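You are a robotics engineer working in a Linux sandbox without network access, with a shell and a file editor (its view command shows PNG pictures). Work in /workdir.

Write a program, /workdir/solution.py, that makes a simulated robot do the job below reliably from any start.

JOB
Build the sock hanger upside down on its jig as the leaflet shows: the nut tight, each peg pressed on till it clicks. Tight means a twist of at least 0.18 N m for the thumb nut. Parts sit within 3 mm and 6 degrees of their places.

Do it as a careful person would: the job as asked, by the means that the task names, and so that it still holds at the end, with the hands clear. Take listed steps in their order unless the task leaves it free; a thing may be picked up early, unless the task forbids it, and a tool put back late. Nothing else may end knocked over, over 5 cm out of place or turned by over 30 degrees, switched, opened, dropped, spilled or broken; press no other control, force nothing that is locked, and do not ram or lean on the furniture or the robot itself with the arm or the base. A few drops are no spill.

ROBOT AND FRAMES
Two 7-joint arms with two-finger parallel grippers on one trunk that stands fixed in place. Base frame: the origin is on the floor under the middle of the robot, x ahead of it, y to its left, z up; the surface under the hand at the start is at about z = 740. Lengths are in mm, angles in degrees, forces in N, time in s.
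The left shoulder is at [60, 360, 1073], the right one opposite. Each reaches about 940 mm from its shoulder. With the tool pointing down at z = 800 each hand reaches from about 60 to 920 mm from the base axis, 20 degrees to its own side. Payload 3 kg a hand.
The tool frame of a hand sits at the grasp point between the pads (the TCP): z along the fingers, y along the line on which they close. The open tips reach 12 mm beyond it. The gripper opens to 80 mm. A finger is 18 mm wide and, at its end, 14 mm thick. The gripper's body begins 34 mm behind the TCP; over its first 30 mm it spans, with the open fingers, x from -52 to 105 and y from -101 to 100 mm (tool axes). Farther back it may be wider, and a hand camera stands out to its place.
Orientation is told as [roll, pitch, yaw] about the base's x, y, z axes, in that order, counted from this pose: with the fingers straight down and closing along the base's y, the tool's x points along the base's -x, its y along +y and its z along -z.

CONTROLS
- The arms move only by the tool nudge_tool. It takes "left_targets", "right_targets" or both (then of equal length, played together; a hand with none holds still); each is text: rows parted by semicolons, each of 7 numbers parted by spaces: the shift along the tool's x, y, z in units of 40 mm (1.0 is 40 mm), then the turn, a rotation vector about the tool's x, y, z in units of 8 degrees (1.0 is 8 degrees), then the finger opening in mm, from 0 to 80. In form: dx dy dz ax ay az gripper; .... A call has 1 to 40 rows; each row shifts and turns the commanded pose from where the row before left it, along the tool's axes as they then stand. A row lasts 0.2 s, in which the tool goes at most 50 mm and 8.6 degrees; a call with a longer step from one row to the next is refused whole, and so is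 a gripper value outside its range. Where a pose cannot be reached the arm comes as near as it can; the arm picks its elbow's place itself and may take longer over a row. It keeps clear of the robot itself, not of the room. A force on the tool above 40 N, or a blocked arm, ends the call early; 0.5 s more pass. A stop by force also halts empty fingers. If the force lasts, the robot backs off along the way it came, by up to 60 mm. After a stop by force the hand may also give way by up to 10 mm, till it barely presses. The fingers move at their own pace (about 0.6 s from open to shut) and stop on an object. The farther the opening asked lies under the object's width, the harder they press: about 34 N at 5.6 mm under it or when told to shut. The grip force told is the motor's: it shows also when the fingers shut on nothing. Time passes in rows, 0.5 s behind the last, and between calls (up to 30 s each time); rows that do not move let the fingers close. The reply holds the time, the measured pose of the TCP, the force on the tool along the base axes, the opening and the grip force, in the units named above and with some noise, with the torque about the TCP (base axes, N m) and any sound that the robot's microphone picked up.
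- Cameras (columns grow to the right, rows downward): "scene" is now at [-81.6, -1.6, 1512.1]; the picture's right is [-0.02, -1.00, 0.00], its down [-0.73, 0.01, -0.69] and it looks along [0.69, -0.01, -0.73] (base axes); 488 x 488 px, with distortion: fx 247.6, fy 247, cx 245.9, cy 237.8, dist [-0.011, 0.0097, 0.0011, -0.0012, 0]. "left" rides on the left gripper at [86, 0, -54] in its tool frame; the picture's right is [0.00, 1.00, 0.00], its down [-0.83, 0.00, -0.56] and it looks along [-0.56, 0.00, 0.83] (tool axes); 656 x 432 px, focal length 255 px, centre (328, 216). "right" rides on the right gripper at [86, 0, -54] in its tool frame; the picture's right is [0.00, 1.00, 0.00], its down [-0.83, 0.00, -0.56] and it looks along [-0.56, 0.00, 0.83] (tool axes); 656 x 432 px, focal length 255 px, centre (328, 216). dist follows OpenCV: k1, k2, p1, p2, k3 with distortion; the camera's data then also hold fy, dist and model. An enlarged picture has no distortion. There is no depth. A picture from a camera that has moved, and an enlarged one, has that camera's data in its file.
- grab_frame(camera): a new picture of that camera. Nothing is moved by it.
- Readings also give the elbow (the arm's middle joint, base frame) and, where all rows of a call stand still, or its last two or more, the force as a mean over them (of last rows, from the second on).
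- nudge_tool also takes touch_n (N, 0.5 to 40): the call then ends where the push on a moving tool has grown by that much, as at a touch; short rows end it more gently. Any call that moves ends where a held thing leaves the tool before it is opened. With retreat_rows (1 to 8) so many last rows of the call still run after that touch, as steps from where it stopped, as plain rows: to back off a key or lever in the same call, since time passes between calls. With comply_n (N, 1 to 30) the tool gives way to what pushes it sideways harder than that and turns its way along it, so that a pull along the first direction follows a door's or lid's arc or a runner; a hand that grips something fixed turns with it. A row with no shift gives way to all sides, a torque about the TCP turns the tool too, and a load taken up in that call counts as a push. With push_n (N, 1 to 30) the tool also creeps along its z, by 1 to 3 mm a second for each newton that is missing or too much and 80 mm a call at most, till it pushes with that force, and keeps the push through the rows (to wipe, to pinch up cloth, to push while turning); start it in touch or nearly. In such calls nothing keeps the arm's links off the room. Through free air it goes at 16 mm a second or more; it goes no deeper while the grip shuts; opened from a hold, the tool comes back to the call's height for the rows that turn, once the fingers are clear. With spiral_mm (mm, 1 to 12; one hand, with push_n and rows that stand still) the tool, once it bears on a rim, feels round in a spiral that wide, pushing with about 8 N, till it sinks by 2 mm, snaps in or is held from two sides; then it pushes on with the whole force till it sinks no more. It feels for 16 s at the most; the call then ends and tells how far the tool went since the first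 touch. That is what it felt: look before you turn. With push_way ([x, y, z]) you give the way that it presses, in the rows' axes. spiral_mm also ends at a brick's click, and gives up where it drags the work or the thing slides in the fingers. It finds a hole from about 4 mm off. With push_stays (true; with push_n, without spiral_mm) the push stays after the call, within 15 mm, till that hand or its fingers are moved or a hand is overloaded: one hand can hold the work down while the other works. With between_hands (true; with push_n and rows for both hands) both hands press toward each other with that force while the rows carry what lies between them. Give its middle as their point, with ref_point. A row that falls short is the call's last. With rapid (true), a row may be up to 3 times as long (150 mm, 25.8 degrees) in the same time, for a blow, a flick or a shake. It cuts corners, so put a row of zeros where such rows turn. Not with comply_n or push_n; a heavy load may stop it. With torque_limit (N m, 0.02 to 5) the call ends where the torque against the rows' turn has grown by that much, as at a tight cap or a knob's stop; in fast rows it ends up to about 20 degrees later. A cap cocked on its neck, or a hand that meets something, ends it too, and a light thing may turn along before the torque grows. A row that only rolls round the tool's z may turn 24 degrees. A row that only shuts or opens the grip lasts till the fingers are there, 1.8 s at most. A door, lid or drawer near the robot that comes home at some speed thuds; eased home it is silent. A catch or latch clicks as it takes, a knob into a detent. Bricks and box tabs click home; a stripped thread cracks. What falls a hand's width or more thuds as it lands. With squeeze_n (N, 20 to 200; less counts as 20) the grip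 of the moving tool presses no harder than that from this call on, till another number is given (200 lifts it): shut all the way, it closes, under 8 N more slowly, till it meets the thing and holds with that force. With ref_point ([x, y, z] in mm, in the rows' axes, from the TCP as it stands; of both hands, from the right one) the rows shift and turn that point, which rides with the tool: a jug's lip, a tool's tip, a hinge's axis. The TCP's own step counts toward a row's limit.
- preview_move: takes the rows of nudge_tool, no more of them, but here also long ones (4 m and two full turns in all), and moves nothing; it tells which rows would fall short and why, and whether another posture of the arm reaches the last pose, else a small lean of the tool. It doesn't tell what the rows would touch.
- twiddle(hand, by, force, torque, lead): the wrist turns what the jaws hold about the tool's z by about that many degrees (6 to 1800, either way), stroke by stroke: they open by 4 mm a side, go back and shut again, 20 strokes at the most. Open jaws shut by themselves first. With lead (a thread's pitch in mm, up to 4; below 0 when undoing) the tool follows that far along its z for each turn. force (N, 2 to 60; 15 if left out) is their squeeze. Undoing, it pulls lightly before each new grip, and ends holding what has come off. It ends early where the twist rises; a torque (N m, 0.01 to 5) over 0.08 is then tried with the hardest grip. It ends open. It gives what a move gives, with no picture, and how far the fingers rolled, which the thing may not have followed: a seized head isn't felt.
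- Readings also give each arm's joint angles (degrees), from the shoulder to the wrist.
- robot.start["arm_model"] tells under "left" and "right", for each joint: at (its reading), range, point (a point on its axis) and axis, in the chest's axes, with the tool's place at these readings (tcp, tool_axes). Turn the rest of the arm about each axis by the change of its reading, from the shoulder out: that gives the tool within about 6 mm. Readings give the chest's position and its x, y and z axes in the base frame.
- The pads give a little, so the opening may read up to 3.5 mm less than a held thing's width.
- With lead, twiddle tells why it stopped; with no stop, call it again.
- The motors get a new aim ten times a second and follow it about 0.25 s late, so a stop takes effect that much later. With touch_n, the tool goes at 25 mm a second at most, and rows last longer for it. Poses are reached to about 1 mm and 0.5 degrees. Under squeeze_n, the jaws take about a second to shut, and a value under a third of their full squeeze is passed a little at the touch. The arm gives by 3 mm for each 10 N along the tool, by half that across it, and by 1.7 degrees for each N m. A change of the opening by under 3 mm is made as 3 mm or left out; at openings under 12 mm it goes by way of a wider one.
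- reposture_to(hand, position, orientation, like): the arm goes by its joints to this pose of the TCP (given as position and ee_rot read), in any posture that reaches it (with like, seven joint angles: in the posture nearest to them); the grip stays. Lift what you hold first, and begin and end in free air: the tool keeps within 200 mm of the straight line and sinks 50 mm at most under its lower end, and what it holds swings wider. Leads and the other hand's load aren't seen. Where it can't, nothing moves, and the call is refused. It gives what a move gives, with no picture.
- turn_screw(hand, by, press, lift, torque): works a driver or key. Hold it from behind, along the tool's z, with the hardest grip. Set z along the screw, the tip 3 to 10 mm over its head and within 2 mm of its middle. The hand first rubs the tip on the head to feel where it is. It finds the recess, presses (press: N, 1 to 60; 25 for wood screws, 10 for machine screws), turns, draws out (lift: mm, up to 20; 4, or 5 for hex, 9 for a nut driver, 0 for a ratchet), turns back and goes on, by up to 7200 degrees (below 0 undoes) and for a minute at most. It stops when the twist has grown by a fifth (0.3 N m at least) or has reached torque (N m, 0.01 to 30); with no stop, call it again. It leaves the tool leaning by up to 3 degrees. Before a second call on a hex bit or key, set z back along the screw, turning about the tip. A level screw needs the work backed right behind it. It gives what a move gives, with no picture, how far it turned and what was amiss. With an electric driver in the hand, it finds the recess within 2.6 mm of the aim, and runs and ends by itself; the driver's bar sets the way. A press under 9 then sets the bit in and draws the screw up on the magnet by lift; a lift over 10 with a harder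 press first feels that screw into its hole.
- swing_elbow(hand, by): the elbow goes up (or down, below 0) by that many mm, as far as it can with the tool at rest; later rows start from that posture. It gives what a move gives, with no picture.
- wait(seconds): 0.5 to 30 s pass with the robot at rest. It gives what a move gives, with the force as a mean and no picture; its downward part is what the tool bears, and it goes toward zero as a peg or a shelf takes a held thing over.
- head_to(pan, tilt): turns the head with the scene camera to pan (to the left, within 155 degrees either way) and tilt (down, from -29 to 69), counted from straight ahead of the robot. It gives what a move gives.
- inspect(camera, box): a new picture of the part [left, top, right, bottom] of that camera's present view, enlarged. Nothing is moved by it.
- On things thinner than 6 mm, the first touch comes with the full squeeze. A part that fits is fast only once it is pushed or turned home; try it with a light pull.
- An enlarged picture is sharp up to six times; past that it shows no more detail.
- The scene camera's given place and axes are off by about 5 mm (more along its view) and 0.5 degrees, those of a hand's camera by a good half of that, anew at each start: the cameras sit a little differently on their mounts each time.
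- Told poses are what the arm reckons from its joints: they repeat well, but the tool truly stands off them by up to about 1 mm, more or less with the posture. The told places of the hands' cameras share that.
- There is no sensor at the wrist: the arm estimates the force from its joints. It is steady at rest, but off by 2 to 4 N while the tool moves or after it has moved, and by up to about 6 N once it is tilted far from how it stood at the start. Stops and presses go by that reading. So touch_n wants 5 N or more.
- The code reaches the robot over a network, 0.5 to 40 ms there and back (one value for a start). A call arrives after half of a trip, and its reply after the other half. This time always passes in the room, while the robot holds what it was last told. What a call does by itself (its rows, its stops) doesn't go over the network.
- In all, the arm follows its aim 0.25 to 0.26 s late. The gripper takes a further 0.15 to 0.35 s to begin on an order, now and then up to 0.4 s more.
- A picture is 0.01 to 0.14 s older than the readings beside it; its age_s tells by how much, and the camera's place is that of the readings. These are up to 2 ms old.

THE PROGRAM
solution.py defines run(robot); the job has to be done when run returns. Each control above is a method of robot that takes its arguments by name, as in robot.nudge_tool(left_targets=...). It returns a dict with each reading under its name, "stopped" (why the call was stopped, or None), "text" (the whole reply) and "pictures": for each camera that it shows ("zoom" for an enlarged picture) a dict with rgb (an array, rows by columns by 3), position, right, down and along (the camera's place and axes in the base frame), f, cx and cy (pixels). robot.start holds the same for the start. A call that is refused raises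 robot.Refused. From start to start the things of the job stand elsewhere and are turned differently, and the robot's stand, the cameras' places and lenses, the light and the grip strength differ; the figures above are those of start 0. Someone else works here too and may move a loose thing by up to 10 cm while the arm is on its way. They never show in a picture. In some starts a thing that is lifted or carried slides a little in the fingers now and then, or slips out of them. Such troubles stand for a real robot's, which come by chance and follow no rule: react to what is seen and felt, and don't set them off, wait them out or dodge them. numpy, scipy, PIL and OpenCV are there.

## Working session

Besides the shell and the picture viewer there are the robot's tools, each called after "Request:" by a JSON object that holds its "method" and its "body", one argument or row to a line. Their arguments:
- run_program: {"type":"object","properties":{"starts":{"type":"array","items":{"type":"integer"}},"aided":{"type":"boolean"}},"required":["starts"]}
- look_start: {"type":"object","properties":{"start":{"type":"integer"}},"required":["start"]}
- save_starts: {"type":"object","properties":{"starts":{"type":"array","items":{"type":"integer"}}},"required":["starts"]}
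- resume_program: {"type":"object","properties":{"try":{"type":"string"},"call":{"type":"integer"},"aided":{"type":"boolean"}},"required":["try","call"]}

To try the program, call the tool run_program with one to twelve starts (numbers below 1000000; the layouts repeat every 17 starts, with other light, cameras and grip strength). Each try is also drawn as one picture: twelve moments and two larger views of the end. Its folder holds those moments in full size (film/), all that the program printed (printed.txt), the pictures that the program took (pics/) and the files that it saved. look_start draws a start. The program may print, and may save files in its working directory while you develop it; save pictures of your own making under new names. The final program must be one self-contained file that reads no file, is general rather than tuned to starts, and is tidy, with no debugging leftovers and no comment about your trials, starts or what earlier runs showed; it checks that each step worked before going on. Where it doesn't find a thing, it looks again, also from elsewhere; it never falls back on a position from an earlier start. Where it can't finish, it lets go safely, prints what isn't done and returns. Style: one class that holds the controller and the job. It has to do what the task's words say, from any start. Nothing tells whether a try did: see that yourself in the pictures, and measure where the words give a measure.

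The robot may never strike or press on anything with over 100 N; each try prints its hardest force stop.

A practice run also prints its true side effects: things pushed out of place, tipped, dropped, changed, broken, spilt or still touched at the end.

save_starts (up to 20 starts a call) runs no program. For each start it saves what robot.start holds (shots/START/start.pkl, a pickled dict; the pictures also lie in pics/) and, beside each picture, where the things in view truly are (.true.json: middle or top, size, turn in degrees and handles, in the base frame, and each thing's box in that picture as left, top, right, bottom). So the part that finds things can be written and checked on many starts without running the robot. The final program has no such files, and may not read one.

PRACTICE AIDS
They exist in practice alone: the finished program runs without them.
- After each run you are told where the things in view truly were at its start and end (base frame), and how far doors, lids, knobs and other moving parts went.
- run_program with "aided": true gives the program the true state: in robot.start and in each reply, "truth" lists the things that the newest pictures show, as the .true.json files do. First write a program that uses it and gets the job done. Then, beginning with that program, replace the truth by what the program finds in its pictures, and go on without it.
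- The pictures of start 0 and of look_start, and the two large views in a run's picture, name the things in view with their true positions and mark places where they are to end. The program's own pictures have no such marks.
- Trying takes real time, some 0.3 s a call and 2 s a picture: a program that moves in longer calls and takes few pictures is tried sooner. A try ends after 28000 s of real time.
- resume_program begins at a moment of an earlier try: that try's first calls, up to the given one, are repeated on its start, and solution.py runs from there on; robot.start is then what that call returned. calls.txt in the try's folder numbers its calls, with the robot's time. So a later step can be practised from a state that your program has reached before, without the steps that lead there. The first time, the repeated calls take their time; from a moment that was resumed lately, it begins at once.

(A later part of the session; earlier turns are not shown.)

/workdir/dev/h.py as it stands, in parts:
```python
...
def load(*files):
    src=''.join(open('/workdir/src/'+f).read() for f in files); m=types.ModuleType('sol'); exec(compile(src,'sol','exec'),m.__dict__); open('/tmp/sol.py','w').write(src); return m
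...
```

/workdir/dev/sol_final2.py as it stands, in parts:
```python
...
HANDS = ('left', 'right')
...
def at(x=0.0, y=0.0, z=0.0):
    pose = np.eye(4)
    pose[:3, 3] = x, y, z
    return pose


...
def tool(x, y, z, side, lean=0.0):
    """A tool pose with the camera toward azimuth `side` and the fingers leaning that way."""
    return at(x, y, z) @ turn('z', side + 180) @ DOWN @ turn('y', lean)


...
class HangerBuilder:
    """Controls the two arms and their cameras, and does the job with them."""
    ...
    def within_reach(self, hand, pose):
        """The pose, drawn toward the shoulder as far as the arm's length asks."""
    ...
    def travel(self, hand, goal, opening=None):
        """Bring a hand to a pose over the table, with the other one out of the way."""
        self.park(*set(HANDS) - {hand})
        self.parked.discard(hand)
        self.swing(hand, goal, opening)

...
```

View /workdir/runs/047_start51018/film.png

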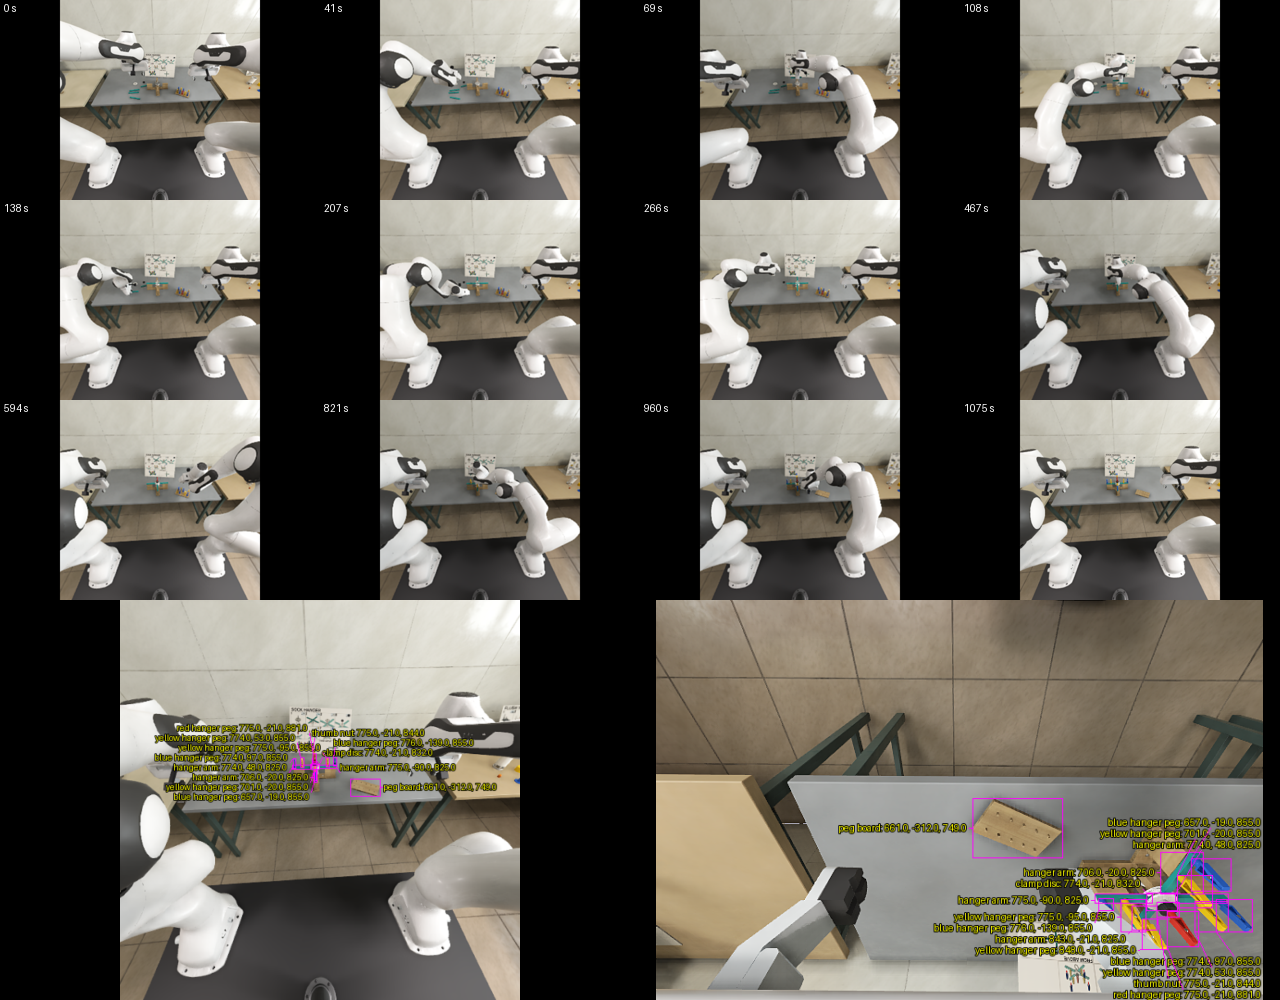

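```bash
cd /workdir/src; cmp ../solution.py ../dev/sol_final2.py && echo same; cat >> ../solution.py <<'EOF'


def run(robot):
    b = HangerBuilder(robot) if 'arm_model' in robot.start and 'left' in robot.start.get('pictures', {}) else None
    if b is None:
        import pickle
        start = robot.start
        class R:
            Refused = robot.Refused
            def __getattr__(s, n): return getattr(robot, n)
        r = R(); r.start = pickle.load(open('/workdir/shots/0/start.pkl', 'rb')); b = HangerBuilder(r); b.state = start
    b.parked = set(HANDS)
    b.built = [SimpleNamespace(kind='red', pose=at(775, -20, 870))]
    b.travel('right', b.within_reach('right', tool(760, -90, 1010, 0, 25)), 80)
    r = robot.grab_frame(camera='right')
    cv2.imwrite('end_view.png', r['pictures']['right']['rgb'][..., ::-1])
    print([(t['centre'], t['yaw']) for t in r.get('truth', []) if 'blue' in t['name']])
EOF
```

```text
same
```

Request:
{"method": "resume_program", "body": {
  "try": "047_start51018",
  "call": 610,
  "aided": true
}}

```text
start 51018: the program ran to its end; ended at 1082 s after 3 calls; force stops 0; side effects: none; picture: runs/048_start51018/film.png
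truly, at the start (base frame, mm): hanger arm middle [622.0, 240.0, 749.0], turned -107.0 degrees; hanger arm middle [711.0, 266.0, 749.0], turned -88.0 degrees; hanger arm middle [754.0, 263.0, 749.0], turned -83.0 degrees; hanger arm middle [830.0, 133.0, 749.0], turned -74.0 degrees; clamp disc middle [882.0, 269.0, 746.0], turned -79.0 degrees; yellow hanger peg middle [670.0, -248.0, 779.0], turned -118.0 degrees; blue hanger peg middle [681.0, -322.0, 779.0], turned -118.0 degrees; yellow hanger peg middle [628.0, -328.0, 779.0], turned -118.0 degrees; blue hanger peg middle [709.0, -268.0, 779.0], turned -118.0 degrees; yellow hanger peg middle [653.0, -375.0, 779.0], turned -118.0 degrees; blue hanger peg middle [656.0, -275.0, 779.0], turned -118.0 degrees; yellow hanger peg middle [695.0, -295.0, 779.0], turned -118.0 degrees; blue hanger peg middle [614.0, -354.0, 779.0], turned -118.0 degrees; thumb nut middle [903.0, 158.0, 746.0], turned -105.0 degrees; red hanger peg middle [642.0, -301.0, 779.0], turned -118.0 degrees; hanger hub middle [775.0, -20.0, 806.0], turned -90.0 degrees
truly, at the end (base frame, mm): hanger arm middle [775.0, -90.0, 825.0], turned -89.0 degrees; hanger arm middle [843.0, -21.0, 825.0], turned 1.0 degrees; hanger arm middle [774.0, 48.0, 825.0], turned 90.0 degrees; hanger arm middle [706.0, -20.0, 825.0], turned 179.0 degrees; clamp disc middle [774.0, -21.0, 832.0], turned -106.0 degrees; yellow hanger peg middle [775.0, -95.0, 855.0], turned -89.0 degrees; blue hanger peg middle [776.0, -139.0, 855.0], turned 91.0 degrees; yellow hanger peg middle [848.0, -21.0, 855.0], turned 1.0 degrees; blue hanger peg middle [774.0, 97.0, 855.0], turned 89.0 degrees; yellow hanger peg middle [701.0, -20.0, 855.0], turned 179.0 degrees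; blue hanger peg middle [657.0, -19.0, 855.0], turned 179.0 degrees; yellow hanger peg middle [774.0, 53.0, 855.0], turned 91.0 degrees; blue hanger peg middle [892.0, -20.0, 855.0], turned 180.0 degrees; thumb nut middle [775.0, -21.0, 844.0], turned -151.0 degrees; red hanger peg middle [775.0, -21.0, 881.0], turned -89.0 degrees; hanger hub middle [775.0, -21.0, 806.0], turned -90.0 degrees
[([776.0, -139.0, 855.0], 91.0), ([774.0, 97.0, 855.0], 89.0), ([657.0, -19.0, 855.0], 179.0), ([892.0, -20.0, 855.0], 180.0)]
```

Request:
{"method": "resume_program", "body": {
  "try": "047_start59543",
  "call": 532,
  "aided": true
}}

```text
start 59543: the program ran to its end; ended at 976 s after 3 calls; force stops 0; side effects: none; picture: runs/049_start59543/film.png
truly, at the start (base frame, mm): hanger arm middle [600.0, 192.0, 749.0], turned -97.0 degrees; hanger arm middle [662.0, 140.0, 749.0], turned -81.0 degrees; hanger arm middle [736.0, 207.0, 749.0], turned -100.0 degrees; hanger arm middle [794.0, 291.0, 749.0], turned -103.0 degrees; clamp disc middle [927.0, 295.0, 746.0], turned -119.0 degrees; yellow hanger peg middle [674.0, -240.0, 779.0], turned -118.0 degrees; blue hanger peg middle [684.0, -313.0, 779.0], turned -118.0 degrees; yellow hanger peg middle [631.0, -319.0, 779.0], turned -118.0 degrees; blue hanger peg middle [712.0, -260.0, 779.0], turned -118.0 degrees; yellow hanger peg middle [656.0, -366.0, 779.0], turned -118.0 degrees; blue hanger peg middle [659.0, -266.0, 779.0], turned -118.0 degrees; yellow hanger peg middle [698.0, -287.0, 779.0], turned -118.0 degrees; blue hanger peg middle [617.0, -346.0, 779.0], turned -118.0 degrees; thumb nut middle [833.0, 92.0, 746.0], turned -60.0 degrees; red hanger peg middle [645.0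, -293.0, 779.0], turned -118.0 degrees; peg board middle [665.0, -303.0, 749.0], turned -118.0 degrees
truly, at the end (base frame, mm): hanger arm middle [844.0, -21.0, 825.0], turned 0.0 degrees; hanger arm middle [775.0, -90.0, 825.0], turned -90.0 degrees; hanger arm middle [705.0, -21.0, 825.0], turned -180.0 degrees; hanger arm middle [775.0, 48.0, 825.0], turned 90.0 degrees; clamp disc middle [774.0, -21.0, 832.0], turned -142.0 degrees; yellow hanger peg middle [775.0, 53.0, 855.0], turned 89.0 degrees; blue hanger peg middle [656.0, -21.0, 855.0], turned 180.0 degrees; yellow hanger peg middle [849.0, -21.0, 855.0], turned 0.0 degrees; blue hanger peg middle [775.0, 97.0, 855.0], turned 90.0 degrees; yellow hanger peg middle [700.0, -21.0, 855.0], turned 180.0 degrees; blue hanger peg middle [775.0, -140.0, 855.0], turned -89.0 degrees; yellow hanger peg middle [775.0, -96.0, 855.0], turned -90.0 degrees; blue hanger peg middle [893.0, -21.0, 855.0], turned -180.0 degrees; thumb nut middle [775.0, -21.0, 844.0], turned -108.0 degrees; red hanger peg middle [775.0, -22.0, 882.0], turned -90.0 degrees; hanger hub middle [775.0, -21.0, 806.0], turned -90.0 degrees
[([656.0, -21.0, 855.0], 180.0), ([775.0, 97.0, 855.0], 90.0), ([775.0, -140.0, 855.0], -89.0), ([893.0, -21.0, 855.0], -180.0)]
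```

Request:
{"method": "resume_program", "body": {
  "try": "047_start68061",
  "call": 539,
  "aided": true
}}

```text
start 68061: the program ran to its end; ended at 994 s after 3 calls; force stops 0; side effects: none; picture: runs/050_start68061/film.png
truly, at the start (base frame, mm): hanger arm middle [638.0, 189.0, 749.0], turned -108.0 degrees; hanger arm middle [699.0, 267.0, 749.0], turned -83.0 degrees; hanger arm middle [741.0, 249.0, 749.0], turned -93.0 degrees; hanger arm middle [807.0, 248.0, 749.0], turned -107.0 degrees; clamp disc middle [910.0, 281.0, 746.0], turned -77.0 degrees; yellow hanger peg middle [789.0, -269.0, 779.0], turned -89.0 degrees; blue hanger peg middle [834.0, -328.0, 779.0], turned -89.0 degrees; yellow hanger peg middle [791.0, -359.0, 779.0], turned -89.0 degrees; blue hanger peg middle [833.0, -268.0, 779.0], turned -89.0 degrees; yellow hanger peg middle [836.0, -388.0, 779.0], turned -89.0 degrees; blue hanger peg middle [789.0, -299.0, 779.0], turned -89.0 degrees; yellow hanger peg middle [833.0, -298.0, 779.0], turned -89.0 degrees; blue hanger peg middle [792.0, -389.0, 779.0], turned -89.0 degrees; thumb nut middle [811.0, 136.0, 746.0], turned -67.0 degrees; red hanger peg middle [790.0, -329.0, 779.0], turned -89.0 degrees; hanger hub middle [775.0, -20.0, 806.0], turned -90.0 degrees
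truly, at the end (base frame, mm): hanger arm middle [774.0, -90.0, 825.0], turned -90.0 degrees; hanger arm middle [844.0, -20.0, 825.0], turned 1.0 degrees; hanger arm middle [706.0, -20.0, 825.0], turned 179.0 degrees; hanger arm middle [775.0, 49.0, 825.0], turned 90.0 degrees; clamp disc middle [775.0, -20.0, 832.0], turned -103.0 degrees; yellow hanger peg middle [775.0, 53.0, 855.0], turned 89.0 degrees; blue hanger peg middle [775.0, 97.0, 855.0], turned -91.0 degrees; yellow hanger peg middle [849.0, -20.0, 855.0], turned -178.0 degrees; blue hanger peg middle [774.0, -139.0, 855.0], turned -90.0 degrees; yellow hanger peg middle [701.0, -20.0, 855.0], turned 180.0 degrees; blue hanger peg middle [657.0, -19.0, 855.0], turned 180.0 degrees; yellow hanger peg middle [774.0, -95.0, 855.0], turned 91.0 degrees; blue hanger peg middle [893.0, -19.0, 855.0], turned -179.0 degrees; thumb nut middle [775.0, -21.0, 844.0], turned -21.0 degrees; red hanger peg middle [775.0, -21.0, 881.0], turned -89.0 degrees; hanger hub middle [775.0, -21.0, 806.0], turned -90.0 degrees
[([775.0, 97.0, 855.0], -91.0), ([774.0, -139.0, 855.0], -90.0), ([657.0, -19.0, 855.0], 180.0), ([893.0, -19.0, 855.0], -179.0)]
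```

Request:
{"method": "resume_program", "body": {
  "try": "047_start93604",
  "call": 688,
  "aided": true
}}

```text
start 93604: the program ran to its end; ended at 1289 s after 3 calls; force stops 0; side effects: none; picture: runs/051_start93604/film.png
truly, at the start (base frame, mm): hanger arm middle [629.0, 241.0, 749.0], turned -95.0 degrees; hanger arm middle [688.0, 176.0, 749.0], turned -75.0 degrees; hanger arm middle [740.0, 248.0, 749.0], turned -85.0 degrees; hanger arm middle [828.0, 224.0, 749.0], turned -91.0 degrees; clamp disc middle [818.0, 332.0, 746.0], turned -99.0 degrees; yellow hanger peg middle [650.0, -230.0, 779.0], turned -65.0 degrees; blue hanger peg middle [716.0, -265.0, 779.0], turned -65.0 degrees; yellow hanger peg middle [689.0, -311.0, 779.0], turned -65.0 degrees; blue hanger peg middle [690.0, -211.0, 779.0], turned -65.0 degrees; yellow hanger peg middle [742.0, -319.0, 779.0], turned -65.0 degrees; blue hanger peg middle [663.0, -257.0, 779.0], turned -65.0 degrees; yellow hanger peg middle [703.0, -238.0, 779.0], turned -65.0 degrees; blue hanger peg middle [702.0, -338.0, 779.0], turned -65.0 degrees; thumb nut middle [841.0, 118.0, 746.0], turned -110.0 degrees; red hanger peg middle [676.0, -284.0, 779.0], turned -65.0 degrees; peg board middle [696.0, -274.0, 749.0], turned -65.0 degrees
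truly, at the end (base frame, mm): hanger arm middle [775.0, -90.0, 825.0], turned -90.0 degrees; hanger arm middle [844.0, -22.0, 825.0], turned -1.0 degrees; hanger arm middle [775.0, 48.0, 825.0], turned 90.0 degrees; hanger arm middle [706.0, -21.0, 825.0], turned -179.0 degrees; clamp disc middle [775.0, -20.0, 832.0], turned -127.0 degrees; yellow hanger peg middle [701.0, -21.0, 855.0], turned -179.0 degrees; blue hanger peg middle [775.0, 97.0, 855.0], turned -90.0 degrees; yellow hanger peg middle [775.0, 53.0, 855.0], turned -90.0 degrees; blue hanger peg middle [775.0, -139.0, 855.0], turned -90.0 degrees; yellow hanger peg middle [849.0, -22.0, 856.0], turned 179.0 degrees; blue hanger peg middle [657.0, -21.0, 855.0], turned 0.0 degrees; yellow hanger peg middle [774.0, -95.0, 855.0], turned -90.0 degrees; blue hanger peg middle [893.0, -23.0, 855.0], turned 178.0 degrees; thumb nut middle [775.0, -21.0, 844.0], turned -170.0 degrees; red hanger peg middle [775.0, -20.0, 882.0], turned -90.0 degrees; hanger hub middle [775.0, -21.0, 806.0], turned -90.0 degrees
[([775.0, 97.0, 855.0], -90.0), ([775.0, -139.0, 855.0], -90.0), ([657.0, -21.0, 855.0], 0.0), ([893.0, -23.0, 855.0], 178.0)]
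```

Request:
{"method": "resume_program", "body": {
  "try": "047_start153177",
  "call": 567,
  "aided": true
}}

```text
start 153177: the program ran to its end; ended at 1041 s after 3 calls; force stops 0; side effects: none; picture: runs/052_start153177/film.png
truly, at the start (base frame, mm): hanger arm middle [621.0, 212.0, 749.0], turned -60.0 degrees; hanger arm middle [699.0, 127.0, 749.0], turned -101.0 degrees; hanger arm middle [744.0, 179.0, 749.0], turned -91.0 degrees; hanger arm middle [815.0, 247.0, 749.0], turned -71.0 degrees; clamp disc middle [915.0, 260.0, 746.0], turned -64.0 degrees; yellow hanger peg middle [703.0, -276.0, 779.0], turned -99.0 degrees; blue hanger peg middle [736.0, -343.0, 779.0], turned -99.0 degrees; yellow hanger peg middle [688.0, -365.0, 779.0], turned -99.0 degrees; blue hanger peg middle [746.0, -284.0, 779.0], turned -99.0 degrees; yellow hanger peg middle [727.0, -402.0, 779.0], turned -99.0 degrees; blue hanger peg middle [698.0, -306.0, 779.0], turned -99.0 degrees; yellow hanger peg middle [741.0, -313.0, 779.0], turned -99.0 degrees; blue hanger peg middle [683.0, -395.0, 779.0], turned -99.0 degrees; thumb nut middle [848.0, 98.0, 746.0], turned -89.0 degrees; red hanger peg middle [693.0, -336.0, 779.0], turned -99.0 degrees; peg board middle [715.0, -339.0, 749.0], turned -99.0 degrees
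truly, at the end (base frame, mm): hanger arm middle [774.0, -90.0, 825.0], turned -90.0 degrees; hanger arm middle [706.0, -20.0, 825.0], turned -179.0 degrees; hanger arm middle [844.0, -22.0, 825.0], turned -1.0 degrees; hanger arm middle [774.0, 48.0, 825.0], turned 91.0 degrees; clamp disc middle [775.0, -20.0, 832.0], turned -95.0 degrees; yellow hanger peg middle [774.0, 53.0, 855.0], turned 90.0 degrees; blue hanger peg middle [773.0, 97.0, 855.0], turned -89.0 degrees; yellow hanger peg middle [849.0, -22.0, 855.0], turned 179.0 degrees; blue hanger peg middle [657.0, -21.0, 855.0], turned -179.0 degrees; yellow hanger peg middle [774.0, -95.0, 855.0], turned -87.0 degrees; blue hanger peg middle [775.0, -139.0, 855.0], turned -90.0 degrees; yellow hanger peg middle [701.0, -21.0, 855.0], turned -180.0 degrees; blue hanger peg middle [892.0, -22.0, 855.0], turned 180.0 degrees; thumb nut middle [775.0, -20.0, 844.0], turned -139.0 degrees; red hanger peg middle [775.0, -20.0, 881.0], turned -90.0 degrees; hanger hub middle [775.0, -20.0, 806.0], turned -90.0 degrees
[([773.0, 97.0, 855.0], -89.0), ([657.0, -21.0, 855.0], -179.0), ([775.0, -139.0, 855.0], -90.0), ([892.0, -22.0, 855.0], 180.0)]
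```

```bash
cd /workdir; cp dev/sol_final2.py solution.py; cmp solution.py runs/047_start187204/solution.py && echo "identical to the tested file"; python3 -m py_compile solution.py && tail -3 solution.py; grep -c "^class " solution.py; grep -n "#" solution.py | cut -c1-140; python3 - <<'EOF'
import pickle, glob, cv2, numpy as np
ims=[cv2.imread(f) for f in sorted(glob.glob('runs/0[45]*/end_view.png'))]
ims+= [np.zeros_like(ims[0])]*(6-len(ims))
cv2.imwrite('/tmp/ends.png', cv2.resize(np.vstack([np.hstack(ims[:3]),np.hstack(ims[3:])]),None,fx=.8,fy=.8,interpolation=cv2.INTER_AREA))
for f in sorted(glob.glob('runs/038_*/log.pkl'))[:4]:
    d=pickle.load(open(f,'rb')); tw=[l[2] for l in d['log'] if l[0]=='twiddle']
    print(f, [(t['stopped'] or '')[:110] for t in tw[-2:]])
EOF
```

```text
identical to the tested file

def run(robot):
    HangerBuilder(robot).work()
1
19:NEAR_EDGE = 585.0  # nothing is slid closer to the robot than this
24:ENTRY = {'arm': 9.0, 'disc': 35.5, 'nut': 15.5, 'red': 9.5, 'yellow': 8.0, 'blue': 8.0}  # from first touch to seat
26:PLAY = 1.5  # how far the hub can turn in its slot; the nut winds it clockwise to that stop
27:SPLAY = 0.17  # how far a pressing hand gives outward for each mm of push
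196:    # ---- kinematics
250:    # ---- motion
329:    # ---- pictures and edge fitting
498:    # ---- finding things
726:    # ---- choosing grasps
787:            places.append(((0, 0, 28.7), heading + 90, 57.4))  # from end to end
929:    # ---- handling one part
1012:        covered = base is self.hub and self.fitted('disc')  # the round disc hides how the hub is turned
1244:    # ---- the job
runs/038_start103/log.pkl ['the twist at the wrist rose to the torque asked for', 'the twist at the wrist rose to the torque asked for']
runs/038_start109/log.pkl ['the twist at the wrist rose to the torque asked for', 'the twist at the wrist rose to the torque asked for']
runs/038_start116/log.pkl ['the twist at the wrist rose to the torque asked for', 'the twist at the wrist rose to the torque asked for']
runs/038_start117/log.pkl ['the twist at the wrist rose to the torque asked for', 'the twist at the wrist rose to the torque asked for']
```

View /tmp/ends.png

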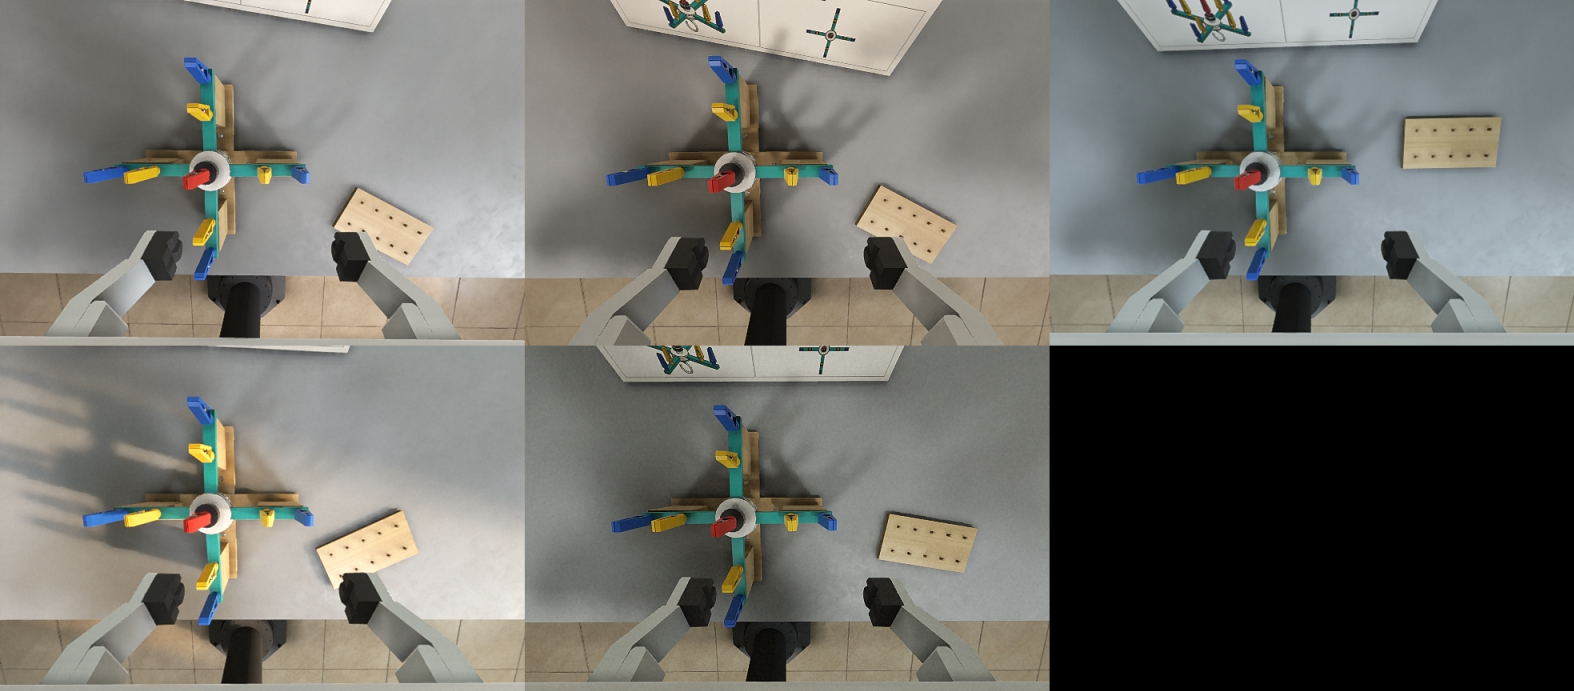

